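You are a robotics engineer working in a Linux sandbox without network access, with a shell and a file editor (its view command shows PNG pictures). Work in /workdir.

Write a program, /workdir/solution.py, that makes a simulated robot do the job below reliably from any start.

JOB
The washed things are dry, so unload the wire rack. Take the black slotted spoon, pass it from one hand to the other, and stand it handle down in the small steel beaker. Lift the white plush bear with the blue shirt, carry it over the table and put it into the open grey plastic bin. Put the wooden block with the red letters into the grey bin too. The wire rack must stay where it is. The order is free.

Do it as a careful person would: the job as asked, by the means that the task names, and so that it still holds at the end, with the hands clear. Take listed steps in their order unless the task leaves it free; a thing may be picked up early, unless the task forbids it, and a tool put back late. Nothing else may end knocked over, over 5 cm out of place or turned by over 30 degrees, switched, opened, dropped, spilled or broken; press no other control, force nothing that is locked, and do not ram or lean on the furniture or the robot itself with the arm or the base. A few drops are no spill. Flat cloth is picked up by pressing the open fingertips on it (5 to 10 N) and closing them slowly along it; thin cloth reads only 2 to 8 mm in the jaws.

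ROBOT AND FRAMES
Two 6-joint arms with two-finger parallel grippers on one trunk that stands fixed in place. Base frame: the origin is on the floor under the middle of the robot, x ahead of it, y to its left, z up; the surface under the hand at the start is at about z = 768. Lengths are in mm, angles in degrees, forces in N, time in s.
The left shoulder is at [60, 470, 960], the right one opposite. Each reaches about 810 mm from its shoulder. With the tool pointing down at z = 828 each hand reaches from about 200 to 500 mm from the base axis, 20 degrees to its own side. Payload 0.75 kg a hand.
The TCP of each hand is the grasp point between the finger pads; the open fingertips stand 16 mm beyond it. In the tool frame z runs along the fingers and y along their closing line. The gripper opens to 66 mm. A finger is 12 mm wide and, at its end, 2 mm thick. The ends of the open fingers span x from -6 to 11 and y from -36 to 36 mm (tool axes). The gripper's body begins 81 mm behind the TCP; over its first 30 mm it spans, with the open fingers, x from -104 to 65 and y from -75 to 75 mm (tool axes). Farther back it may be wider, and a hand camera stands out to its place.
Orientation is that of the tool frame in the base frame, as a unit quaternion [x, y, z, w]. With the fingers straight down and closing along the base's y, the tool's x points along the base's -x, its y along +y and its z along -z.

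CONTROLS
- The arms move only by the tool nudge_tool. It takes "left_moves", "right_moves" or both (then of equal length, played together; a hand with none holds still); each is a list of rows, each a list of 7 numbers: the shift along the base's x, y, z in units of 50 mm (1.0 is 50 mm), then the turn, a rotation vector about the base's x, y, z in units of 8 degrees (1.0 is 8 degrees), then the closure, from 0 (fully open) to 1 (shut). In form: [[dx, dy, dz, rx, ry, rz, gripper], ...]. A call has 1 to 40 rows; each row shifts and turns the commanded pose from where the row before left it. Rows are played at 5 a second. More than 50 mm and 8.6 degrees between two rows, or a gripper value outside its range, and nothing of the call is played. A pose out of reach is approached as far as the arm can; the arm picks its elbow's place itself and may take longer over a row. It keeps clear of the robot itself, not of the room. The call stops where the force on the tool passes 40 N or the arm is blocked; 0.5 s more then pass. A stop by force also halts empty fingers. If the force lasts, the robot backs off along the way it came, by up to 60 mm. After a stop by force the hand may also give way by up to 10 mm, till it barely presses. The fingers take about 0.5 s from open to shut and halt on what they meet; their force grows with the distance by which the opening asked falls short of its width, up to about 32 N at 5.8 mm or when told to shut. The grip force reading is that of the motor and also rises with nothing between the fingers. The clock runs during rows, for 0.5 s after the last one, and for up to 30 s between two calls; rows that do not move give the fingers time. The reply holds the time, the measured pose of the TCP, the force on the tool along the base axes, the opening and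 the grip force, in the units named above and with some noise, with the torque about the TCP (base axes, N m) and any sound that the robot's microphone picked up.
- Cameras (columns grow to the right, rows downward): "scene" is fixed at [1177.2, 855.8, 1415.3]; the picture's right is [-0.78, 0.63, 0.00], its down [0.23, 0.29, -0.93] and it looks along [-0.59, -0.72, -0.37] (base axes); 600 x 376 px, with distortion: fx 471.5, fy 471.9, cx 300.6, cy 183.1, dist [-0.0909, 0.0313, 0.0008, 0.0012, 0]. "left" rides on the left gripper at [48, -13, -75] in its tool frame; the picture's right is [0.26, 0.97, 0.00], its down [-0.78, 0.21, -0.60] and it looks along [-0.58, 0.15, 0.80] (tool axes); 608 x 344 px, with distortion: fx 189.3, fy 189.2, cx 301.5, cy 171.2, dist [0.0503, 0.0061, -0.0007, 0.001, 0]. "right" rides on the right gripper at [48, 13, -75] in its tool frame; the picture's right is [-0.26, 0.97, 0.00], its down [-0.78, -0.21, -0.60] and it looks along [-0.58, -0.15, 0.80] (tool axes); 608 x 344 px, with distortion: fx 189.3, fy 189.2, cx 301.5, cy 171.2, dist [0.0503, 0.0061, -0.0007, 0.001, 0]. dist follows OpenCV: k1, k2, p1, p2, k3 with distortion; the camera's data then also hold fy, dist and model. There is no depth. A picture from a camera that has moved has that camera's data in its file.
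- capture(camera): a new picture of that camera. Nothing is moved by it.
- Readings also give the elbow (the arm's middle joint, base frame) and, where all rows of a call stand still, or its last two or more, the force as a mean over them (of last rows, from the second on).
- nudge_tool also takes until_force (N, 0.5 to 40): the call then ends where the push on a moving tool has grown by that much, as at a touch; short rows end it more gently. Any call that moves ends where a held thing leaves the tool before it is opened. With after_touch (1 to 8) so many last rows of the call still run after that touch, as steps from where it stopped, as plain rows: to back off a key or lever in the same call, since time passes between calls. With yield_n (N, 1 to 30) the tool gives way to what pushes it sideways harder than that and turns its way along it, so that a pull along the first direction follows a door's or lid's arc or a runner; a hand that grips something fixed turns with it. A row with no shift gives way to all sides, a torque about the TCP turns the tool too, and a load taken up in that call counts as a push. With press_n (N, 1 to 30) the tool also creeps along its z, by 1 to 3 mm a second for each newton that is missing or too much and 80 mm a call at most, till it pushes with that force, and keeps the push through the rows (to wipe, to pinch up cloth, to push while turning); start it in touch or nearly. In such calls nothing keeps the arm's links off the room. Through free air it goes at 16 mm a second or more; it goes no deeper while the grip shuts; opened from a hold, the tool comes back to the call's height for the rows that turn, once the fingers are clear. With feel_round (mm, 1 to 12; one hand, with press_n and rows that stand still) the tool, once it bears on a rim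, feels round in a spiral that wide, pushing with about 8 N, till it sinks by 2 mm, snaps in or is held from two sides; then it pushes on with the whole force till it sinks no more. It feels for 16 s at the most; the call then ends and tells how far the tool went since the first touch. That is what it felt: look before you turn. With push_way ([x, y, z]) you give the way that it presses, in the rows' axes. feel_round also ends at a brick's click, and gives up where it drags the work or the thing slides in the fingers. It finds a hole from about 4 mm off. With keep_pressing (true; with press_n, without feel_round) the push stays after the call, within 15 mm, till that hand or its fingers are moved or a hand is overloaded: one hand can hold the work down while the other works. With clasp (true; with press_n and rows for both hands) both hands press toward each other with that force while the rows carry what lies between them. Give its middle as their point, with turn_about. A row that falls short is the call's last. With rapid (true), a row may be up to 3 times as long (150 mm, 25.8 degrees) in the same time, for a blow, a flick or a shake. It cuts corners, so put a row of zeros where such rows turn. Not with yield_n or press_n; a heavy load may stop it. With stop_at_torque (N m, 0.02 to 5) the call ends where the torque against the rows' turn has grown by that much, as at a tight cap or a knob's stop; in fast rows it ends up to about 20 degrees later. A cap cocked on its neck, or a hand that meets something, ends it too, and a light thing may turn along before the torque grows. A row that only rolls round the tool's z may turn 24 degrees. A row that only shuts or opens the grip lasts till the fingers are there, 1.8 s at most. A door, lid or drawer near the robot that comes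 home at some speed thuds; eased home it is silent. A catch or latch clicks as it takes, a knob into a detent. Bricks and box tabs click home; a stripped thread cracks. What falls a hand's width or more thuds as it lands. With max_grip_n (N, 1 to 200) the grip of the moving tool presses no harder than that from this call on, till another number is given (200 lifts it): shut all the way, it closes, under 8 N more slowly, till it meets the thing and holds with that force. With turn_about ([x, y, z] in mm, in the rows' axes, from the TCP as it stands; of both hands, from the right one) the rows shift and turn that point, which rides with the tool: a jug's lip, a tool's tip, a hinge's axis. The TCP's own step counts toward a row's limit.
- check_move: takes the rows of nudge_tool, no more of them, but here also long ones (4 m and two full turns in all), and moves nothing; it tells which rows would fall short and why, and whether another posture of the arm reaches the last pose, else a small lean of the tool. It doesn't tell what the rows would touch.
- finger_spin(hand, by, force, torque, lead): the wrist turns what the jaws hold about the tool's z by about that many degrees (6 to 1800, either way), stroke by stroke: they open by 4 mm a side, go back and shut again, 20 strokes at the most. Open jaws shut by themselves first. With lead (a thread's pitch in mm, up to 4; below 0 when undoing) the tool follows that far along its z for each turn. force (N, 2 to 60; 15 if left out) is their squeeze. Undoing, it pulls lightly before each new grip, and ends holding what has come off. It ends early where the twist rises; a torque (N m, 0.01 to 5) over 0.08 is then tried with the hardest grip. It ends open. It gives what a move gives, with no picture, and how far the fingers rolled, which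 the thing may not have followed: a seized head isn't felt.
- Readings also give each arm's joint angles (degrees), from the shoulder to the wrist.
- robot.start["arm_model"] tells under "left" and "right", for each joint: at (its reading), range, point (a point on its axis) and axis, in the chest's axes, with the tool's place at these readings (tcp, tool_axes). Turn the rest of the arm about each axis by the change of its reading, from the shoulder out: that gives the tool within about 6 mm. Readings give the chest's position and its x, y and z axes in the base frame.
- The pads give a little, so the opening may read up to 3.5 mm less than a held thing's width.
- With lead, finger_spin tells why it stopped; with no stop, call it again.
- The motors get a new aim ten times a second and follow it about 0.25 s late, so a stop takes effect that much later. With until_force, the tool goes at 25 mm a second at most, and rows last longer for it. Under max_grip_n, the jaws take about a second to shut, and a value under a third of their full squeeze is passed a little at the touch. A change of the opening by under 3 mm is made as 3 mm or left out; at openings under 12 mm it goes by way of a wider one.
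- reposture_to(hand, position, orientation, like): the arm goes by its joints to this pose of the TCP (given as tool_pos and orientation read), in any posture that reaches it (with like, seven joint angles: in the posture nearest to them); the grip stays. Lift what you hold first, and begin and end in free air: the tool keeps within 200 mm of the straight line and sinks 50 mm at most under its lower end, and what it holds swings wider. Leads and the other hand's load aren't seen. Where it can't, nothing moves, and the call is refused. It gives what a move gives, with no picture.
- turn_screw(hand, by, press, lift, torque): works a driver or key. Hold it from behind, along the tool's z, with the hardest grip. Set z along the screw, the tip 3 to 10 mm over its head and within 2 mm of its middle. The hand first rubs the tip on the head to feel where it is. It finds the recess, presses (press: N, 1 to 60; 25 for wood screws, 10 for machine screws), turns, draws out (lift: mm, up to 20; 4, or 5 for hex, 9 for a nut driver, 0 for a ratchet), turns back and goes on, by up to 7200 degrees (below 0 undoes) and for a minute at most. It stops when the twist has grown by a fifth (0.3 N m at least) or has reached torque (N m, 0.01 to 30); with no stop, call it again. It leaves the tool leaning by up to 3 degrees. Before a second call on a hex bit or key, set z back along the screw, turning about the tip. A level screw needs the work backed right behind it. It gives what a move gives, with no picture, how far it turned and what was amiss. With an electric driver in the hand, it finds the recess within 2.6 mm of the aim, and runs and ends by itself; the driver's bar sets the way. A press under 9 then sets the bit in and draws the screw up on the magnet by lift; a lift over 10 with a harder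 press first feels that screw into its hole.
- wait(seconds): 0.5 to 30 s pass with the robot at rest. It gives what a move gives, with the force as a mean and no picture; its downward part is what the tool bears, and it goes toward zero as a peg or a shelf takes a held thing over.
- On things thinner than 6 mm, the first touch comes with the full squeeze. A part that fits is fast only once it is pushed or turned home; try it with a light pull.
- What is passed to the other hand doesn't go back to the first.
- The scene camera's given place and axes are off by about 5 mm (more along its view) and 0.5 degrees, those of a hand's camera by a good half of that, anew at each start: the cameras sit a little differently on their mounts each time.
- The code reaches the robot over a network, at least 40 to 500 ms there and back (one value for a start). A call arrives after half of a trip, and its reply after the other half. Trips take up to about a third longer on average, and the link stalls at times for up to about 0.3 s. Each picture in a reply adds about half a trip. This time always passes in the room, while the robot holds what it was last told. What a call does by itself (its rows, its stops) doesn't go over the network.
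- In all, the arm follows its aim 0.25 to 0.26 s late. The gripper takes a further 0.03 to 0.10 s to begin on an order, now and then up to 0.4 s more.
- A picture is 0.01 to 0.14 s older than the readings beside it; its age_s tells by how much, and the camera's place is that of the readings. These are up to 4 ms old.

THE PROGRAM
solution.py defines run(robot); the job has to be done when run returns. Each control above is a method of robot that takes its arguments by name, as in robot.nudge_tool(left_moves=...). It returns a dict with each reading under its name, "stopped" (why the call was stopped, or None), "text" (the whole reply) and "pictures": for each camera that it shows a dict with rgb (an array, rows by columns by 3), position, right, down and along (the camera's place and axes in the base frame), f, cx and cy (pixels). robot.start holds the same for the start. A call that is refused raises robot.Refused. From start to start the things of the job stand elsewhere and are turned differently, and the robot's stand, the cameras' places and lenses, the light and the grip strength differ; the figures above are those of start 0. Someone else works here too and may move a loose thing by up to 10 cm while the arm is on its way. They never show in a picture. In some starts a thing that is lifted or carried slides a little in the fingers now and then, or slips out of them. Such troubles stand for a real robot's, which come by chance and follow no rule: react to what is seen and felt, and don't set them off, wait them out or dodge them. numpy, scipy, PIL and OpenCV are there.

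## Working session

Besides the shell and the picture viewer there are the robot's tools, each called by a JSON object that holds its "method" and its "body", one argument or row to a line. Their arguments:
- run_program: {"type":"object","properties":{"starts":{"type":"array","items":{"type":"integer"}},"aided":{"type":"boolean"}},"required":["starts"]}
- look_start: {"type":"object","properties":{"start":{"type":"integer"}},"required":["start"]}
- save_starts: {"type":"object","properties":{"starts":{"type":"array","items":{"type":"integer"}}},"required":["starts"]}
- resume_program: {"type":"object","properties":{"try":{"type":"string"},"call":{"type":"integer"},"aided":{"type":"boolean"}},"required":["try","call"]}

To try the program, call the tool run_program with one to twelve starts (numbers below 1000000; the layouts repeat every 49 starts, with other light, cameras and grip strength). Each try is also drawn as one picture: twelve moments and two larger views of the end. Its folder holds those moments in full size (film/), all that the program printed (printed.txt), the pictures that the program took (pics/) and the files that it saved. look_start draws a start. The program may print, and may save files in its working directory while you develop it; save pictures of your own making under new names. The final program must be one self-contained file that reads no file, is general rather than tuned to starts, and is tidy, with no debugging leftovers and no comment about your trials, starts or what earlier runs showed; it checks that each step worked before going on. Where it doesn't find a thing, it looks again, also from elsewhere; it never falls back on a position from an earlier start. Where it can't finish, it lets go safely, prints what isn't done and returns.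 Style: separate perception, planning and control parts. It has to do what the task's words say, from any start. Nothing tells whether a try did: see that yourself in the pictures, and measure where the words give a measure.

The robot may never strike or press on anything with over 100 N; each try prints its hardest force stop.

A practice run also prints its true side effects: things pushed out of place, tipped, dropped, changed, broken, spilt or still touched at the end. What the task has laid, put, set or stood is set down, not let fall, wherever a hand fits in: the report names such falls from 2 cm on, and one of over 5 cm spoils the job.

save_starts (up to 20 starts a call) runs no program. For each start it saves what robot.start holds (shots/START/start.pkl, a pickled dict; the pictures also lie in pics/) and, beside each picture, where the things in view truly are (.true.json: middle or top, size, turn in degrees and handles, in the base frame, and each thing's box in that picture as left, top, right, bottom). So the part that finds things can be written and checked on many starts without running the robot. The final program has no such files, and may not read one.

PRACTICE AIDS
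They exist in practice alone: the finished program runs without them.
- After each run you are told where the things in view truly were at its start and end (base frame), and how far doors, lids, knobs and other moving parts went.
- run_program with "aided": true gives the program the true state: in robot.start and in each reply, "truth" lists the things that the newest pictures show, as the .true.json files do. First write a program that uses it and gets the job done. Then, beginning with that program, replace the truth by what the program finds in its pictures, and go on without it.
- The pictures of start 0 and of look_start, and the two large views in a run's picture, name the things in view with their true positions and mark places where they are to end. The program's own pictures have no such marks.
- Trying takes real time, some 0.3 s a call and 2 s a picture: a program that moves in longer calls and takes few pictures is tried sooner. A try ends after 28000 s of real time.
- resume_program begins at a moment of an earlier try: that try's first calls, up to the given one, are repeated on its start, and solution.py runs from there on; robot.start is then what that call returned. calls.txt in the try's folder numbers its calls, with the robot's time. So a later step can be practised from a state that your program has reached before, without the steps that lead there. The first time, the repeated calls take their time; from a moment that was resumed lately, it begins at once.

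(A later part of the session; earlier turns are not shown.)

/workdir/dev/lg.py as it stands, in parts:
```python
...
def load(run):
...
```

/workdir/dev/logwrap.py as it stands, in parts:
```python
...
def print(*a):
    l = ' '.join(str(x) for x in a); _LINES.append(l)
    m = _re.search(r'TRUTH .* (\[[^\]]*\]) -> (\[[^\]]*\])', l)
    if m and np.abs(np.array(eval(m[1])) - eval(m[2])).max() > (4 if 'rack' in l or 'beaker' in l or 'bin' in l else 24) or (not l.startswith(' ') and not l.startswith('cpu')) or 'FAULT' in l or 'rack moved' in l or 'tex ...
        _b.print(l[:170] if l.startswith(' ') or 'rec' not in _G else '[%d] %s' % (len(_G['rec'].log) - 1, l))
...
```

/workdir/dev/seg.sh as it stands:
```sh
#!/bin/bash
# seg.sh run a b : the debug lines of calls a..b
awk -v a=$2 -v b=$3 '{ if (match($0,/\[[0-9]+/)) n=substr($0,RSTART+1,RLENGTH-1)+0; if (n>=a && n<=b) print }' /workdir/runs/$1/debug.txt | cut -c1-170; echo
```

```bash
cd /workdir; cat > /tmp/w.py <<'E'
import pickle,sys,numpy as np
def show(run,a,b):
    log=pickle.load(open(f'/workdir/runs/{run}/log.pkl','rb'))[0]; print(run)
    for n in range(a,b+1):
        name,kw,r=log[n]
        if 't' in r: print('  ',n,len(kw.get('right_moves',[])),r['right_tool_pos'],'w',r['right_width'],r['right_wrist_force'],(r['stopped'] or '')[:60],[(t['centre'],t['yaw'],t.get('tilt')) for t in r.get('truth') or [] if 'block' in t['name']])
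for a in sys.argv[1:]:
    r,x,y=a.split(':'); show(r,int(x),int(y))
E
python /tmp/w.py 038_start13:96:99 038_start13:119:122 038_start14:193:196 038_start16:93:96 038_start16:110:113 038_start22:70:74 037_start0:60:62 037_start2:47:49 037_start6:129:132; dev/seg.sh 038_start13 84 122 | grep -v second; dev/seg.sh 038_start16 80 113 | grep -v second; dev/seg.sh 038_start22 58 81 | grep -v second;  dev/seg.sh 038_start14 180 196 | grep -v second
```

```text
038_start13
   97 7 [426.0, -182.6, 799.5] w 55.1 [3.0, 1.2, 4.9]  [([420.0, -179.0, 792.0], -91.0, 126)]
   98 3 [426.3, -182.3, 799.0] w 48.5 [8.8, 4.9, 7.6]  [([420.0, -177.0, 793.0], -92.0, 122)]
   99 3 [425.4, -182.3, 798.1] w 65.9 [-5.1, -4.0, 3.2]  [([420.0, -177.0, 792.0], -91.0, 124)]
038_start13
   120 7 [432.6, -178.7, 798.5] w 55.1 [3.9, 0.9, 6.3]  [([420.0, -177.0, 792.0], -91.0, 128)]
   121 3 [431.1, -179.3, 796.0] w 0.0 [-10.3, -6.6, 1.8]  [([396.0, -158.0, 795.0], -92.0, 66)]
   122 3 [431.0, -179.3, 795.8] w 65.9 [-1.1, -0.6, 4.0]  [([396.0, -158.0, 795.0], -92.0, 66)]
038_start14
   194 7 [245.9, -229.9, 791.9] w 54.9 [0.9, 4.8, 5.7]  [([242.0, -227.0, 785.0], 53.0, 90)]
   195 3 [246.1, -230.7, 791.8] w 44.8 [0.6, 4.1, 7.4]  [([242.0, -227.0, 785.0], 53.0, 90)]
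   196 3 [245.8, -231.2, 791.2] w 65.9 [-0.3, -0.4, 5.2]  [([242.0, -227.0, 785.0], 53.0, 90)]
038_start16
   93 7 [597.5, -183.0, 800.2] w 55.0 [-17.8, -12.8, 6.1]  [([597.0, -196.0, 785.0], 122.0, 90)]
   94 2 [600.7, -183.9, 800.7] w 55.0 [-18.4, -12.3, 5.0]  [([597.0, -196.0, 785.0], 122.0, 90)]
   95 3 [602.6, -183.3, 802.4] w 48.0 [-15.9, -11.6, 6.2]  [([597.0, -197.0, 786.0], 92.0, 91)]
   96 3 [602.7, -183.2, 802.4] w 66.0 [-7.3, -5.1, 4.8]  [([598.0, -197.0, 785.0], -158.0, 90)]
038_start16
   111 7 [599.4, -185.2, 797.6] w 55.0 [-18.7, -13.3, 4.7]  [([598.0, -197.0, 785.0], -158.0, 90)]
   112 3 [599.9, -185.2, 797.8] w 47.4 [-15.7, -10.6, 4.9]  [([598.0, -197.0, 785.0], 88.0, 90)]
   113 3 [600.8, -185.7, 797.7] w 66.0 [-14.6, -11.5, 5.0]  [([598.0, -197.0, 785.0], -107.0, 90)]
038_start22
   70 2 [519.3, -61.8, 840.5] w 65.9 [-12.7, -14.1, 4.6]  [([553.0, -53.0, 785.0], 23.0, 90)]
   72 7 [554.9, -60.2, 796.8] w 54.8 [-15.7, -16.4, 6.3]  [([555.0, -52.0, 785.0], 26.0, 90)]
   73 3 [555.6, -60.1, 796.2] w 0.0 [-16.2, -18.6, 4.1]  [([590.0, -67.0, 785.0], 25.0, 90)]
   74 3 [555.5, -58.9, 797.0] w 65.5 [-9.1, -9.8, 4.7]  [([590.0, -67.0, 785.0], 25.0, 90)]
037_start0
   60 7 [588.5, -41.8, 801.2] w 54.9 [-20.7, -21.9, 4.9]  [([593.0, -54.0, 791.0], 162.0, 72)]
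   61 3 [589.3, -42.5, 801.6] w 45.2 [-20.6, -21.6, 5.4]  [([590.0, -54.0, 792.0], -169.0, 78)]
   62 3 [589.7, -41.6, 801.6] w 65.9 [1.6, 2.3, 3.2]  [([593.0, -59.0, 791.0], 153.0, 64)]
037_start2
   47 7 [471.8, -93.5, 798.0] w 54.9 [3.1, 6.9, 4.1]  [([473.0, -98.0, 788.0], 86.0, 78)]
   48 3 [472.1, -93.8, 797.9] w 47.1 [4.4, 8.8, 6.8]  [([473.0, -98.0, 788.0], 82.0, 76)]
   49 3 [472.3, -93.6, 798.1] w 65.7 [6.6, 10.8, -0.5]  [([473.0, -97.0, 788.0], 86.0, 78)]
037_start6
   129 2 [423.7, -87.8, 800.1] w 55.0 [-13.0, -14.7, 1.9]  [([427.0, -87.0, 795.0], -27.0, 90)]
   130 2 [425.6, -88.8, 800.4] w 55.0 [-14.4, -13.1, 1.2]  [([427.0, -87.0, 795.0], -27.0, 90)]
   131 3 [426.4, -88.4, 801.3] w 44.4 [-14.3, -14.9, 1.4]  [([428.0, -86.0, 797.0], -136.0, 91)]
   132 3 [426.4, -88.4, 801.2] w 65.5 [2.6, 1.6, 0.0]  [([428.0, -86.0, 795.0], -23.0, 90)]
  [86 198s] spot block c 0.57 s 1.01 v 1.00 sure [ 422.9 -174.6  788.1] err [ 5.6 -0.6 -3.9 -7.2]
  [88 204s] spot block c 0.54 s 1.02 v 1.00 sure [ 423.3 -174.1  786. ] err [  6.   -0.1  -6.  -11.1]
  [90 213s] spot block c 0.61 s 0.99 v 1.00 sure [ 422.3 -174.7  788.8] err [ 5.  -0.7 -3.2 -6.5]
  [92 221s] spot block c 0.41 s 0.97 v 1.00 sure [ 428.2 -168.8  789.9] err [10.9  5.2 -2.1 37.2]
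  [92 221s] spot spoon c 0.66 s 0.84 v 0.90 sure [287.7 -85.8 776.6] err [-4.  -1.1 -5.2 -0. ]
  [92 221s] spot bear c 0.71 s 0.77 v 0.57 fits [ 443.2 -517.4  803.3] err [ 22.7  -4.4   1.3 -44.3]
  [92 221s] take the block right cost 0.9 gap 11 [  35   39   71    8   65 -100] z [-17   5 -98]
  [94 235s] confirm block c 0.47 s 0.87 v 1.00 sure [ 425.2 -173.6  787.4] err [ 7.9  0.4 -4.6 38.1]
  [96 237s] confirm block c 0.60 s 0.87 v 1.00 sure [ 424.6 -172.5  785.3] err [ 7.3  1.5 -6.7 36. ]
    [97] TRUTH letter block [420.0, -185.0, 792.0] -> [420.0, -179.0, 792.0] -91.0 126
  [97 241s] eased right [-0.1 -0.1  0.2  0.1 -1.4  0.1] F [3.  1.2 4.9]
Trouble: the right hand has missed the block
  [103 252s] spot block c 0.73 s 1.01 v 1.00 sure [ 420.7 -167.1  788.9] err [ 3.4  0.9 -3.1 -5.9]
  [105 258s] spot block c 0.68 s 1.01 v 1.00 sure [ 421.3 -167.1  787.6] err [ 4.   0.9 -4.4 -5.5]
  [107 266s] spot block c 0.69 s 1.01 v 1.00 sure [ 421.4 -167.9  789. ] err [ 4.1  0.1 -3.  -4. ]
  [109 274s] spot block c 0.54 s 0.97 v 1.00 sure [ 421.4 -168.   787.3] err [ 4.1 -0.  -4.7  5.3]
  [111 285s] spot block c 0.56 s 0.99 v 1.00 sure [ 421.1 -167.9  787.5] err [ 3.8  0.1 -4.5  5.7]
  [113 292s] spot block c 0.55 s 0.98 v 1.00 sure [ 421.2 -167.9  787.8] err [ 3.9  0.1 -4.2  4.4]
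  [115 300s] spot block c 0.62 s 0.88 v 1.00 sure [ 428.8 -171.6  785.1] err [ 11.4  -3.6  -6.9 -44.9]
  [115 300s] spot bin c 0.72 s 0.62 v 0.88 sure [ 406.1 -498.7  843. ] err [ 2.6  1.3  0.  -0.1]
  [115 300s] spot bear c 0.67 s 1.00 v 1.00 sure [ 430.3 -514.6  804.5] err [  9.8  -1.6   2.5 -69.7]
  [115 300s] take the block right cost 1.4 gap 11 [  35   39   70    7   66 -107] z [-17   3 -98]
  [117 309s] confirm block c 0.50 s 0.87 v 1.00 sure [ 431.8 -171.3  785.8] err [14.5 -3.3 -6.2 44.4]
  [119 311s] confirm block c 0.49 s 0.88 v 1.00 sure [ 430.9 -170.9  785.2] err [13.6 -2.9 -6.8 43.5]
  [120 315s] eased right [ 0.2 -0.3  0.1 -0.4  0.9 -0.2] F [3.9 0.9 6.3]
    [121] TRUTH letter block [420.0, -177.0, 792.0] -> [396.0, -158.0, 795.0] -92.0 66
Trouble: the right hand has missed the block
GAVE UP after 2
cpu 68 s

  [82 194s] spot block c 0.50 s 1.08 v 1.00 sure [ 600.2 -196.4  783.8] err [ 2.8  1.8 -1.2  4.9]
  [84 201s] spot block c 0.50 s 1.07 v 1.00 sure [ 599.9 -197.4  784.5] err [ 2.5  0.8 -0.5  5. ]
  [86 209s] spot block c 0.79 s 1.02 v 1.00 sure [ 599.6 -197.5  784.3] err [ 2.1  0.7 -0.7  6.3]
  [86 209s] take the block right cost 5.2 gap 8 [ 38  28  57 -45  48  55] z [ 54 -20 -82]
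  [89 219s] confirm block c 0.72 s 1.02 v 1.00 sure [ 600.7 -198.3  783.5] err [ 3.3 -0.1 -1.5  7. ]
  [92 224s] confirm block c 0.76 s 0.92 v 1.00 sure [ 601.5 -197.9  783. ] err [ 4.1  0.2 -2.   7.2]
  [94 229s] eased right [-0.2 -0.  -0.1  0.4  0.2  0.1] F [-18.4 -12.3   5. ]
Trouble: the right hand has missed the block
  [100 241s] spot block c 0.80 s 0.97 v 1.00 sure [ 600.2 -198.9  783.9] err [ 1.8  0.3 -1.1 17.7]
  [102 248s] spot block c 0.79 s 0.96 v 1.00 sure [ 600.7 -198.6  783.8] err [ 2.2  0.6 -1.2 18.7]
  [104 255s] spot block c 0.80 s 0.96 v 1.00 sure [ 600.6 -198.5  783.8] err [ 2.2  0.7 -1.2 18. ]
  [104 255s] take the block right cost 5.7 gap 7 [ 36  29  60 -40  42  55] z [ 53 -11 -84]
  [107 269s] confirm block c 0.68 s 1.02 v 1.00 sure [ 601.6 -198.9  783.7] err [ 3.1  0.3 -1.3 19.3]
  [110 273s] confirm block c 0.75 s 0.91 v 1.00 sure [ 602.1 -198.4  783. ] err [ 3.6  0.8 -2.  19.3]
  [111 277s] eased right [-0.   0.3  0.1 -0.9  0.3  0.8] F [-18.7 -13.3   4.7]
Trouble: the right hand has missed the block
GAVE UP after 2
cpu 51 s

  [61 122s] spot block c 0.57 s 1.10 v 1.00 sure [552.  -55.5 785. ] err [0.3 1.8 0.  4.3]
  [63 128s] spot block c 0.74 s 1.01 v 1.00 sure [552.2 -55.3 784.7] err [ 0.6  1.9 -0.3  2.7]
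  [65 134s] spot block c 0.74 s 1.01 v 1.00 sure [552.6 -55.4 784.5] err [ 0.9  1.8 -0.5  1.5]
  [65 134s] take the block right cost 6.7 gap 7 [ 47  24  51 -40  41  98] z [ 63   5 -77]
  [68 144s] confirm block c 0.69 s 1.01 v 1.00 sure [553.  -56.2 784.4] err [ 1.4  1.1 -0.6 -0.3]
  [71 147s] confirm block c 0.69 s 0.93 v 1.00 sure [553.2 -56.8 783.5] err [ 1.5  0.5 -1.5 -1.3]
  [72 150s] eased right [-0.2 -0.3 -0.1  0.1 -0.6 -1.2] F [-15.7 -16.4   6.3]
    [73] TRUTH letter block [555.0, -52.0, 785.0] -> [590.0, -67.0, 785.0] 25.0 90
Trouble: the right hand has missed the block
  [77 161s] spot block c 0.62 s 1.04 v 1.00 sure [589.8 -64.  784.5] err [ 1.   7.  -0.5 -0.7]
  [79 167s] spot block c 0.49 s 1.05 v 1.00 sure [591.3 -65.1 781.9] err [ 2.5  5.9 -3.1 -2.4]
  [81 173s] spot block c 0.57 s 1.02 v 1.00 sure [590.9 -65.2 783. ] err [ 2.1  5.8 -2.  -3.6]
Trouble: the right hand has no room or reach to take the block
GAVE UP after 1
cpu 38 s

  [182 405s] spot block c 0.03 s 1.03 v 1.00 NO [ 336.6 -186.   785. ] err [93.2 41.7  0.  27.3]
  [184 411s] spot block c 0.10 s 0.31 v 0.30 NO [ 262.5 -250.   789.5] err [ 19.1 -22.3   4.5  -5.4]
  [186 416s] spot block c 0.45 s 0.87 v 1.00 sure [ 266.1 -249.3  792.5] err [ 22.7 -21.6   7.5 -16.4]
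  [188 428s] spot block c 0.59 s 1.04 v 1.00 sure [ 242.6 -224.   784.2] err [-0.9  3.7 -0.8 -0.5]
  [188 428s] take the block right cost 8.2 gap 1 [ 57  66 122 -15  31  74] z [ 14  -2 -99]
  [190 438s] confirm block c 0.81 s 0.85 v 1.00 sure [ 243.5 -223.7  783.6] err [ 0.   4.  -1.4 -0.5]
  [193 441s] confirm block c 0.86 s 0.85 v 1.00 sure [ 244.4 -223.8  782.3] err [ 1.   3.9 -2.7 -1.2]
  [194 445s] eased right [ 0.2 -0.1 -0.1 -1.6  0.5  0.3] F [0.9 4.8 5.7]
Trouble: the right hand has missed the block
```

```bash
cd /workdir; python dev/show.py 038_start13 90 93 95 038_start16 86 89 92 038_start22 65 67 70 038_start15 138 142 146 2>&1 | tail -3;  dev/seg.sh 038_start15 103 156 | grep -v second
```

```text
    if not es: v=[v for v in V if v.n==n][0]; ims.append(tile(v,None,None,'%d %s'%(n,v.side))); continue
                 ~~~~~~~~~~~~~~~~~~~~~~~~^^^
IndexError: list index out of range
  [109 226s] spot block c 0.04 s 1.00 v 1.00 NO [ 212.2 -137.   790.3] err [-133.9  123.1    1.3   24.4]
  [111 232s] spot block c 0.04 s 1.00 v 1.00 NO [ 212.2 -137.   790.3] err [-133.9  123.1    1.3   24.4]
  [113 240s] spot block c 0.50 s 1.13 v 1.00 sure [ 346.3 -259.7  790.3] err [ 0.1  0.5  1.3 -2.2]
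  [115 246s] spot block c 0.59 s 1.08 v 1.00 sure [ 346.6 -260.5  789.6] err [ 0.4 -0.4  0.6 -0.4]
  [115 246s] spot bear c 0.61 s 1.00 v 1.00 sure [ 392.3 -502.3  802. ] err [  4.3 -21.3   1.   -1.6]
  [115 246s] take the block right cost 3.5 gap 6 [ 45  39  79 -14  83 -30] z [-23 -49 -84]
  [118 260s] confirm block c 0.78 s 0.85 v 1.00 sure [ 348.5 -259.9  788.5] err [ 2.3  0.3 -0.5  0.9]
  [121 263s] confirm block c 0.88 s 0.79 v 1.00 sure [ 348.  -261.6  786.6] err [ 1.8 -1.4 -2.4  0.8]
  [126 271s] eased right [-0.1  0.1 -0.1  0.3 -0.6 -1.3] F [-11.9 -11.8   3. ]
    [127] TRUTH letter block [345.0, -252.0, 789.0] -> [346.0, -253.0, 794.0] -154.0 87
  [127 272s] took right width 32.9 [ 0.4  0.  11.3]
    FAULT drop block right [ 350.9 -239.1  959.8]
    [130] text: heard: thud
  [134 286s] spot block c 0.73 s 0.99 v 1.00 sure [ 354.4 -275.   785.5] err [ 2.2 -1.9  0.5  0.5]
  [136 291s] spot block c 0.73 s 0.99 v 1.00 sure [ 353.9 -274.3  784.7] err [ 1.7 -1.2 -0.3  2. ]
  [138 297s] spot block c 0.71 s 0.98 v 1.00 sure [ 353.2 -274.6  784.8] err [ 0.9 -1.5 -0.2  3.1]
  [138 297s] spot spoon c 0.53 s 0.85 v 1.00 fits [ 299.7 -101.7  779. ] err [ 7.8 -5.6 -2.  21.2]
  [138 297s] take the block right cost 7.6 gap 1 [ 46  36  77 -20  87 -25] z [-18 -62 -77]
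  [141 310s] confirm block c 0.71 s 0.96 v 1.00 sure [ 353.4 -272.5  784.4] err [ 1.1  0.6 -0.6  0.2]
  [145 314s] confirm block c 0.86 s 0.83 v 1.00 sure [ 353.2 -273.7  782.8] err [ 0.9 -0.6 -2.2 -0. ]
  [151 323s] eased right [ 0.2 -0.3 -0.   1.4  0.  -0.7] F [-7.  -9.1  4.7]
  [152 324s] took right width 32.9 [1.9 0.  6.8]
  [152 324s] rise right cost 5.4 gap 6 [ 47  49  69 -20 107 -31] z [-18 -61 -77]
    [153] TRUTH slotted spoon [288.0, -90.0, 779.0] -> [-293.0, -180.0, 116.0] 177.0 22
    [153] TRUTH wire rack [422.0, -115.0, 823.0] -> [416.0, -125.0, 860.0] -88.0 17
    [153] text: heard: thud, thud
    [154] TRUTH slotted spoon [-293.0, -180.0, 116.0] -> [-407.0, -279.0, 5.0] -46.0 91
    [154] TRUTH wire rack [416.0, -125.0, 860.0] -> [451.0, -156.0, 868.0] -73.0 20
    [154] text: heard: thud
    [155] TRUTH wire rack [451.0, -156.0, 868.0] -> [453.0, -174.0, 824.0] -74.0 0
    FAULT drop block right [ 424.3 -286.3  946.3]
    [156] text: heard: thud
```

```bash
cd /workdir; cat > /tmp/w2.py <<'E'
import pickle,sys,numpy as np
for a in sys.argv[1:]:
    run,x,y=a.split(':'); log=pickle.load(open(f'/workdir/runs/{run}/log.pkl','rb'))[0]; print(run)
    for n in range(int(x),int(y)+1):
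        name,kw,r=log[n]
        if 't' in r: print('  ',n,len(kw.get('right_moves',[])),r['right_tool_pos'],r['right_joint angles'],r['right_elbow'],[l[:260] for l in r['text'].split('\n') if 'reach' in l or 'short' in l or 'stopped' in l])
E
python /tmp/w2.py 038_start15:103:110 038_start21:120:126; dev/seg.sh 038_start18 96 122 ; python dev/show.py 038_start18 99 101 103 105 107 109 2>&1 | tail -3
```

```text
038_start15
   103 3 [397.0, -101.0, 908.5] [48.2, 63.5, 0.0, 17.9, -1.9, 126.0, -48.8] [257.1, -250.0, 1040.9] []
   104 3 [397.3, -100.5, 907.8] [48.2, 63.5, 0.0, 18.0, -1.9, 125.8, -48.8] [257.1, -250.0, 1040.9] []
   105 8 [393.6, -103.7, 910.6] [48.2, 61.3, 0.0, 21.9, -1.6, 124.9, -48.8] [255.0, -252.9, 1052.0] ['right hand out of reach, approached as far as the arm can: row 2 (row 2: joint 5 at its end (1 is at the shoulder); short by 8.0 mm and 1.0 degrees)']
   106 9 [391.1, -106.4, 928.9] [48.2, 58.9, 0.0, 23.2, -1.6, 125.7, -48.4] [252.0, -255.9, 1064.0] ['right hand out of reach, approached as far as the arm can: row 3 (row 3: joint 5 at its end (1 is at the shoulder); short by 10.0 mm and 0.0 degrees)']
   107 7 [391.5, -107.2, 930.3] [48.2, 59.0, 0.0, 22.8, -1.8, 126.1, -48.5] [252.0, -255.9, 1064.0] ['right hand out of reach, approached as far as the arm can: row 1 (row 1: joint 5 at its end (1 is at the shoulder); short by 5.0 mm and 0.0 degrees)']
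   108 11 [453.8, -192.3, 932.2] [21.7, 31.6, 0.0, 75.8, 34.6, 83.1, -110.5] [253.1, -393.0, 1184.1] []
   110 20 [342.0, -167.9, 958.7] [51.1, -0.1, 0.0, 113.7, -12.4, 43.7, 12.1] [97.0, -424.0, 1259.9] []
038_start21
   120 26 [221.5, -425.4, 963.2] [7.9, -39.6, 0.0, 142.8, 6.7, 71.4, -13.6] [-84.0, -489.9, 1228.9] []
   122 22 [160.1, -515.3, 957.6] [-79.2, -33.5, 0.0, 149.6, 26.9, 93.8, -122.2] [37.9, -356.0, 1242.8] ["right hand out of reach, approached as far as the arm can: row 18 (row 18: the arm would meet the robot's body; short by 3.0 mm and 4.0 degrees)"]
   123 6 [160.3, -514.8, 957.2] [-79.4, -33.5, 0.0, 149.7, 27.0, 93.8, -122.3] [39.1, -355.9, 1242.9] ["right hand out of reach, approached as far as the arm can: row 1 (row 1: the arm would meet the robot's body; short by 14.0 mm and 2.0 degrees)"]
   124 11 [160.7, -514.6, 956.9] [-79.4, -33.5, 0.0, 149.8, 27.0, 93.9, -122.4] [39.1, -355.9, 1242.9] ["right hand out of reach, approached as far as the arm can: row 1 (row 1: the arm would meet the robot's body; short by 8.0 mm and 1.0 degrees)"]
   125 0 [160.9, -514.1, 956.7] [-79.5, -33.4, 0.0, 149.9, 27.1, 93.8, -122.5] [39.1, -355.9, 1242.9] []
   126 5 [217.5, -509.7, 938.0] [-63.8, -14.7, 0.0, 147.5, 38.4, 86.2, -139.4] [52.1, -452.9, 1265.0] []
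  [98 211s] spot block c 0.10 s 0.97 v 1.00 NO [ 357.9 -334.9  789.8] err [-11.6 -17.2   4.8   4.8]
  [98 211s] second 0.0
  [100 217s] spot block c 0.36 s 0.81 v 1.00 sure [ 401.4 -326.8  790. ] err [31.9 -9.2  5.  19.9]
  [100 217s] second 0.0009628715272968713
  [102 223s] spot block c 0.35 s 0.82 v 1.00 sure [ 401.9 -327.6  790.3] err [32.3 -9.9  5.3 20.9]
  [102 223s] second 0.005286843578335536
  [104 230s] spot block c 0.34 s 0.87 v 1.00 sure [ 392.6 -312.4  789.6] err [23.1  5.2  4.6 14.5]
  [104 230s] second 0.0
  [106 243s] spot block c 0.41 s 0.83 v 1.00 sure [ 347.3 -314.4  790.9] err [-22.2   3.3   5.9   7.6]
  [106 243s] second 0.0
  [108 251s] spot block c 0.28 s 1.03 v 1.00 fits [ 370.7 -320.1  781.9] err [ 1.1 -2.5 -3.1 -0.6]
  [108 251s] second 0.207294293818754
  [110 258s] spot block c 0.01 s 0.84 v 0.97 NO [ 288.3 -376.2  785. ] err [-81.2 -58.6  -0.  -10.8]
  [111 258s] hint block c 0.34 s 1.06 v 1.00 sure [ 374.2 -320.1  784.3] err [ 4.6 -2.4 -0.7 -1.9]
  [113 262s] spot block c 0.03 s 0.86 v 1.00 NO [ 364.6 -318.7  785.2] err [-5.  -1.   0.2 -4.5]
  [114 262s] hint block c 0.33 s 1.07 v 1.00 sure [ 375.1 -320.8  785. ] err [ 5.6 -3.1 -0.  -0.3]
  [116 266s] spot block c 0.00 s 0.02 v 0.05 NO [ 279.  -237.8  785. ] err [-90.5  79.8   0.  -24.3]
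  [117 266s] hint block c 0.32 s 1.07 v 1.00 sure [ 373.9 -320.5  784.4] err [ 4.4 -2.9 -0.6 -0.4]
  [119 270s] spot block c 0.06 s 0.86 v 1.00 NO [ 367.7 -299.   784.8] err [-1.9 18.7 -0.2 -5. ]
  [120 270s] hint block c 0.34 s 1.07 v 1.00 sure [ 374.2 -320.4  784.7] err [ 4.7 -2.7 -0.3 -0.9]
  [122 273s] spot block c 0.16 s 0.84 v 1.00 NO [ 347.9 -317.6  785. ] err [-21.6   0.1  -0.    4.2]

    if not es: v=[v for v in V if v.n==n][0]; ims.append(tile(v,None,None,'%d %s'%(n,v.side))); continue
                 ~~~~~~~~~~~~~~~~~~~~~~~~^^^
IndexError: list index out of range
```

```bash
cd /workdir; python dev/show.py 038_start18 98 100 102 104 106 108 110 113 122 2>&1 | tail -3
```

```text
(no output)
```

View /workdir/view/a.png

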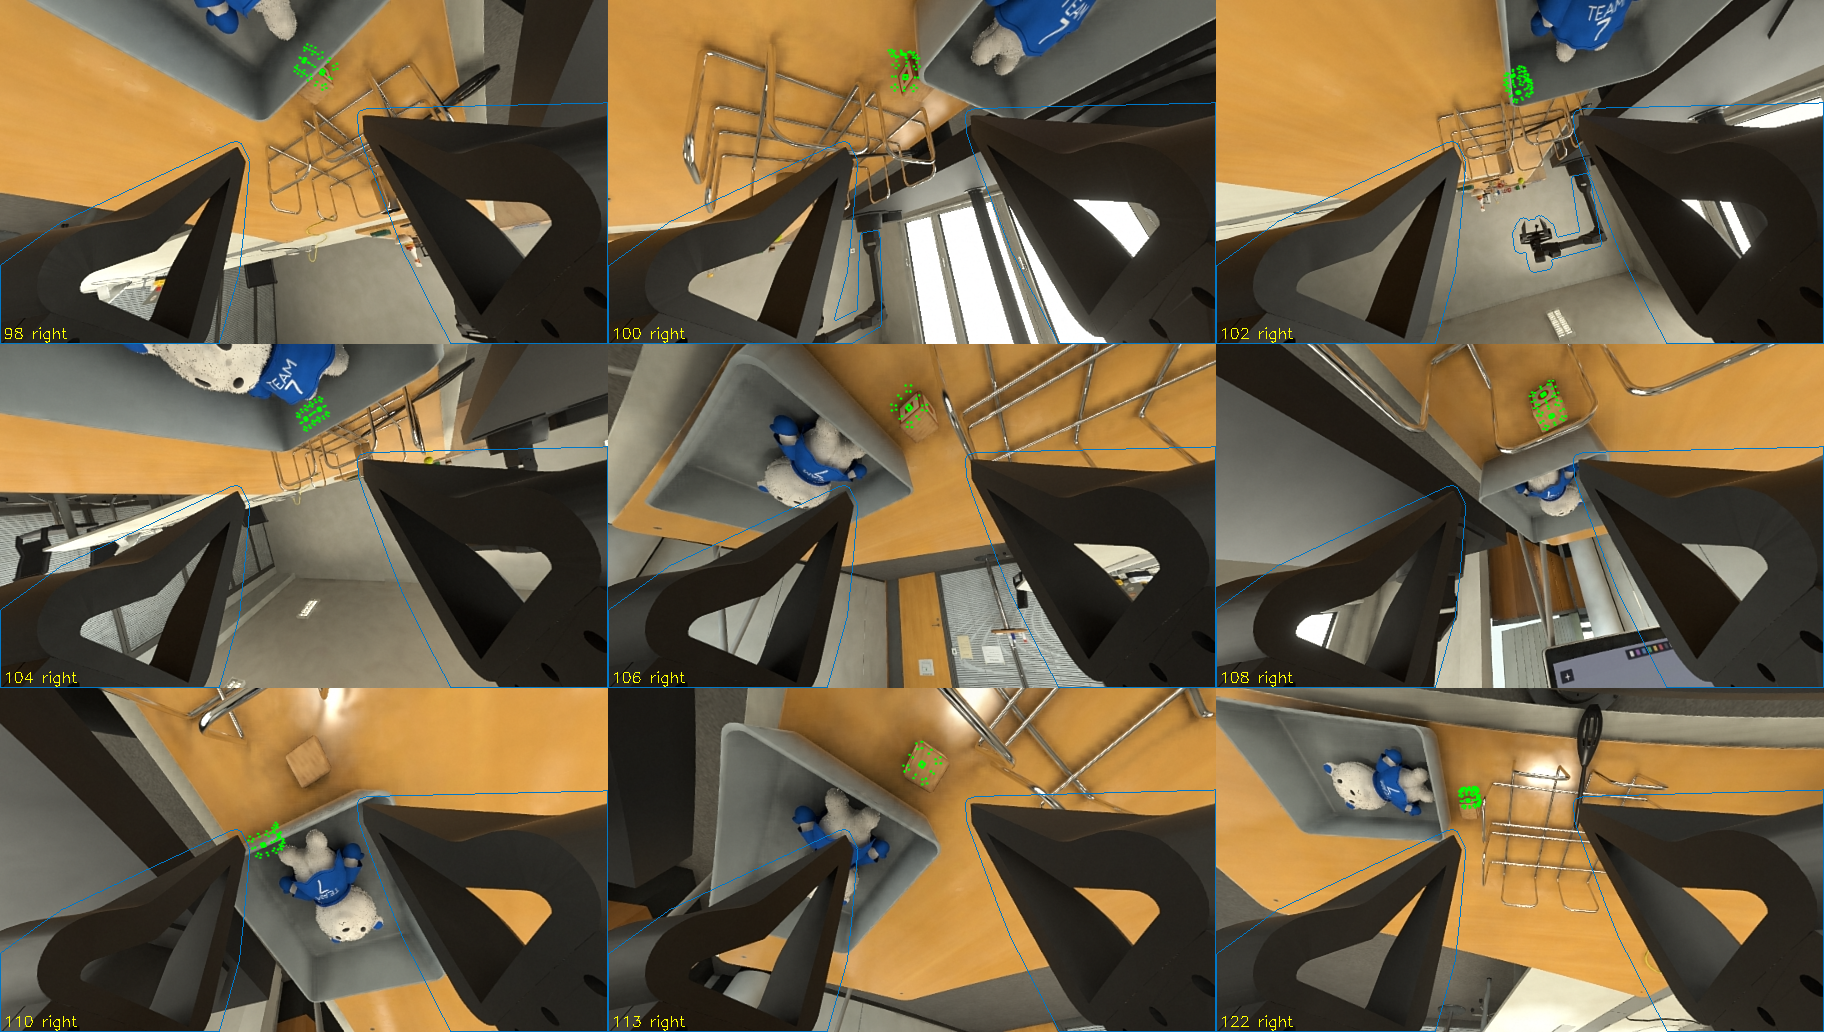

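```bash
cd /workdir; wc -l src/*; cat src/00_head.py src/10_geometry.py src/15_shapes.py
```

```text
   22 src/00_head.py
  114 src/10_geometry.py
   58 src/15_shapes.py
  355 src/20_view.py
  330 src/25_things.py
  225 src/30_plan.py
  211 src/40_control.py
  447 src/50_job.py
 1762 total
"""Unload the wire rack: bear and block into the grey bin, spoon by way of both hands into the beaker.

The parts: geometry, shapes of the things, perception, planning, control, and the job itself.
Lengths are in mm, angles in degrees. The arms' readings are off by some degrees, so each picture
that shows the rack also calibrates them; all places are kept in a frame that is fixed to the rack
and lies close to the base frame.
"""
from collections import namedtuple
from copy import copy
from functools import cached_property
from itertools import product

import cv2
import numpy as np
from scipy.spatial import ConvexHull
from scipy.spatial.transform import Rotation

TABLE, TABLE_FRONT = 768.0, 200.0  # the table's height, and the x at which its free top begins
UP = np.array([0.0, 0.0, 1.0])
NOTHING = np.zeros((0, 3))
SIDES = ("right", "left")
OPENING = 66.0  # of an open gripper


# ---------------------------------------------------------------- geometry

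def unit(v):
    v = np.asarray(v, float)
    return v / (np.linalg.norm(v, axis=-1, keepdims=True) + 1e-12)


def norm(v):
    return float(np.linalg.norm(v))


def turn(rotvec):
    """Rotation matrix of a rotation vector in degrees."""
    return cv2.Rodrigues(np.radians(np.asarray(rotvec, float)))[0]


def heading(yaw):
    return np.array([np.cos(np.radians(yaw)), np.sin(np.radians(yaw)), 0.0])


def yaw_of(v):
    return float(np.degrees(np.arctan2(v[1], v[0])))


def flat(v):
    return np.array([v[0], v[1], 0.0])


def at_height(v, z):
    return np.array([v[0], v[1], z], float)


def grid(*axes):
    """All combinations of the given values, one a row."""
    return np.stack(np.meshgrid(*axes, indexing="ij"), -1).reshape(-1, len(axes)).astype(float)


def hand_axes(yaw=0.0, lean=0.0, roll=0.0):
    """Tool axes with the fingers down, then leaning toward the heading yaw and rolled sideways."""
    return turn(yaw * UP) @ turn([0, -lean, 0]) @ turn([roll, 0, 0]) @ np.diag([-1.0, 1.0, -1.0])


class Pose:
    """A rigid frame: origin p, and its axes as the columns of R."""

    def __init__(self, p=(0, 0, 0), R=np.eye(3)):
        self.p, self.R = np.array(p, float), np.array(R, float)

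    def __matmul__(self, other):
        return Pose(self.apply(other.p), self.R @ other.R)

    def inv(self):
        return Pose(-self.p @ self.R, self.R.T)

    def apply(self, points):
        return np.asarray(points, float) @ self.R.T + self.p

    def local(self, points):
        return (np.asarray(points, float) - self.p) @ self.R

    def shifted(self, step):
        return Pose(self.p + step, self.R)

    def twisted(self, twist, pivot=None):
        """This frame turned by twist[:3] about the pivot (or its origin), then shifted by twist[3:]."""
        pivot, R = self.p if pivot is None else pivot, turn(twist[:3])
        return Pose(pivot + R @ (self.p - pivot) + twist[3:], R @ self.R)

    def minus(self, other):
        """The twist that takes the other frame to this one."""
        return np.r_[Rotation.from_matrix(self.R @ other.R.T).as_rotvec(degrees=True), self.p - other.p]

    def toward(self, other, share):
        return self.twisted(other.minus(self) * share)


class Kinematics:
    """One arm with its elbow up. Joints: waist, upper arm's rise, elbow, forearm roll, wrist bend, spin."""

    def __init__(self, start, side):
        model = start["arm_model"][side]
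        points = np.array(model["point"], float)
        self.shoulder = points[1] + start["chest position"]
        self.upper, self.fore = norm(points[3] - points[1]), norm(points[5] - points[3])
        self.hand = norm(model["tcp"] - points[5])

    def links(self, pose):
        """The ends of the upper arm and of the forearm."""
        waist, rise = self.inverse(pose)[:2]
        elbow = self.shoulder + self.upper * turn(waist * UP) @ turn([0, -rise, 0])[:, 0]
        return np.array([[self.shoulder, elbow], [elbow, pose.p - self.hand * pose.R[:, 2]]])

    def forward(self, q):
        waist = turn(q[0] * UP)
        upper, fore = waist @ turn([0, -q[1], 0]), waist @ turn([0, q[2] - q[1], 0])
        hand = fore @ turn([q[3], 0, 0]) @ turn([0, q[4], 0]) @ turn([q[5], 0, 0])
        p = self.shoulder + self.upper * upper[:, 0] + self.fore * fore[:, 0] + self.hand * hand[:, 0]
        return Pose(p, np.c_[-hand[:, 2], hand[:, 1], hand[:, 0]])

    def inverse(self, pose):
        """Joint angles for a pose; beyond its reach the arm points there, stretched."""
        wrist = pose.p - self.hand * pose.R[:, 2] - self.shoulder
        a, b, d = self.upper, self.fore, norm(wrist)
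        at_shoulder, at_wrist = np.degrees(np.arccos(np.clip(
            [(a * a + d * d - b * b) / (2 * a * d), (b * b + d * d - a * a) / (2 * b * d)], -1, 1)))
        waist, rise = yaw_of(wrist), np.degrees(np.arcsin(wrist[2] / d))
        fore = turn(waist * UP) @ turn([0, at_wrist - rise, 0])
        z = pose.R[:, 2] @ fore
        roll, bend = np.degrees([np.arctan2(z[1], -z[2]), np.arccos(np.clip(z[0], -1, 1))])
        y = pose.R[:, 1] @ fore @ turn([roll, 0, 0]) @ turn([0, bend, 0])
        return np.array([waist, rise + at_shoulder, at_shoulder + at_wrist, roll, bend,
                         np.degrees(np.arctan2(y[2], y[1]))])


# ---------------------------------------------------------------- shapes

def bent_wire(corners, radii, step):
    """Points and tangents along a closed wire with right-angled, rounded corners."""
    corners, out = np.array(corners, float), []
    for i, (here, r) in enumerate(zip(corners, radii)):
        after, r_after = corners[(i + 1) % len(radii)], radii[(i + 1) % len(radii)]
        u, v = unit(here - corners[i - 1]), unit(after - here)
        count = max(1, round(1.6 * r / step))
        for t in (np.arange(count) + 0.5) / count * np.pi / 2:
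            out.append((here + r * (u * (np.sin(t) - 1) + v * (1 - np.cos(t))), u * np.cos(t) + v * np.sin(t)))
        length = norm(after - here) - r - r_after
        count = round(length / step)
        out += [(here + v * (r + length * (k + 0.5) / count), v) for k in range(count)]
    return out


def rack_wires(step):
    """The rack: two loops of wire each way, their ends bent up. The origin is its middle, on the table."""
    out = []
    for order, half, inner, outer, low in (((0, 1, 2), 143.7, 32.1, 118.8, 2.5), ((1, 0, 2), 161.0, 12.0, 98.5, 7.2)):
        for sign in (-1, 1):
            a, b, top = sign * inner, sign * outer, 108.0
            corners = np.array([(half, a, low), (half, a, top), (half, b, top), (half, b, low),
                                (-half, b, low), (-half, b, top), (-half, a, top), (-half, a, low)])
            out += bent_wire(corners[:, order], [5, 17.5, 17.5, 5] * 2, step)
    return np.array([o[0] for o in out]), np.array([o[1] for o in out])


RACK_POINTS, RACK_TANGENTS = rack_wires(9.0)


def camera_mount(side):
    """Where a hand's camera is meant to sit, in the tool frame."""
    s = 1 if side == "right" else -1
    axes = np.array([[-0.2561 * s, 0.9667, 0], [-0.7757, -0.2056 * s, -0.5967], [-0.5768, -0.1528 * s, 0.8025]])
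    return Pose([48.2, 13.0 * s, -75.0], Rotation.from_matrix(axes.T).as_matrix())


def fingertip_outline(sign, width):
    """A fingertip as its camera sees it: a long edge, the two corners, the other long edge (tool frame)."""
    points = np.array([[14, 11.5, -9], [9, 0, 16], [-1.5, 0, 16], [-10.7, 2.6, -9]])
    return (points + [0, width / 2, 0]) * [1, sign, 1]


def gripper_parts(width):
    """Convex pieces that cover a gripper, each as its corners in the tool frame; the fingers come first."""
    finger = np.r_[grid([-1.5, 9], [0, 3], [16]), grid([-11, 14], [0, 12], [-9]), grid([-21, 20], [0, 33], [-36, -64])]
    fingers = [(finger + [0, width / 2, 0]) * [1, sign, 1] for sign in (-1, 1)]
    rail, bracket = grid([-36, 28], [-80, 80], [-64, -100]), grid([-116, 0], [-32, 32], [-90, -135])
    wrist, camera = grid([-32, 32], [-32, 32], [-100, -225]), grid([20, 65], [-28, 28], [-66, -111])
    return fingers + [rail, bracket, wrist, camera]


PAD = np.array([3.0, 0.0, 5.0])  # the middle of the finger pads
PLINTH = grid([120, 150, 180], np.arange(-600, 601, 20), [848])  # just over the plate that bears the arms
```

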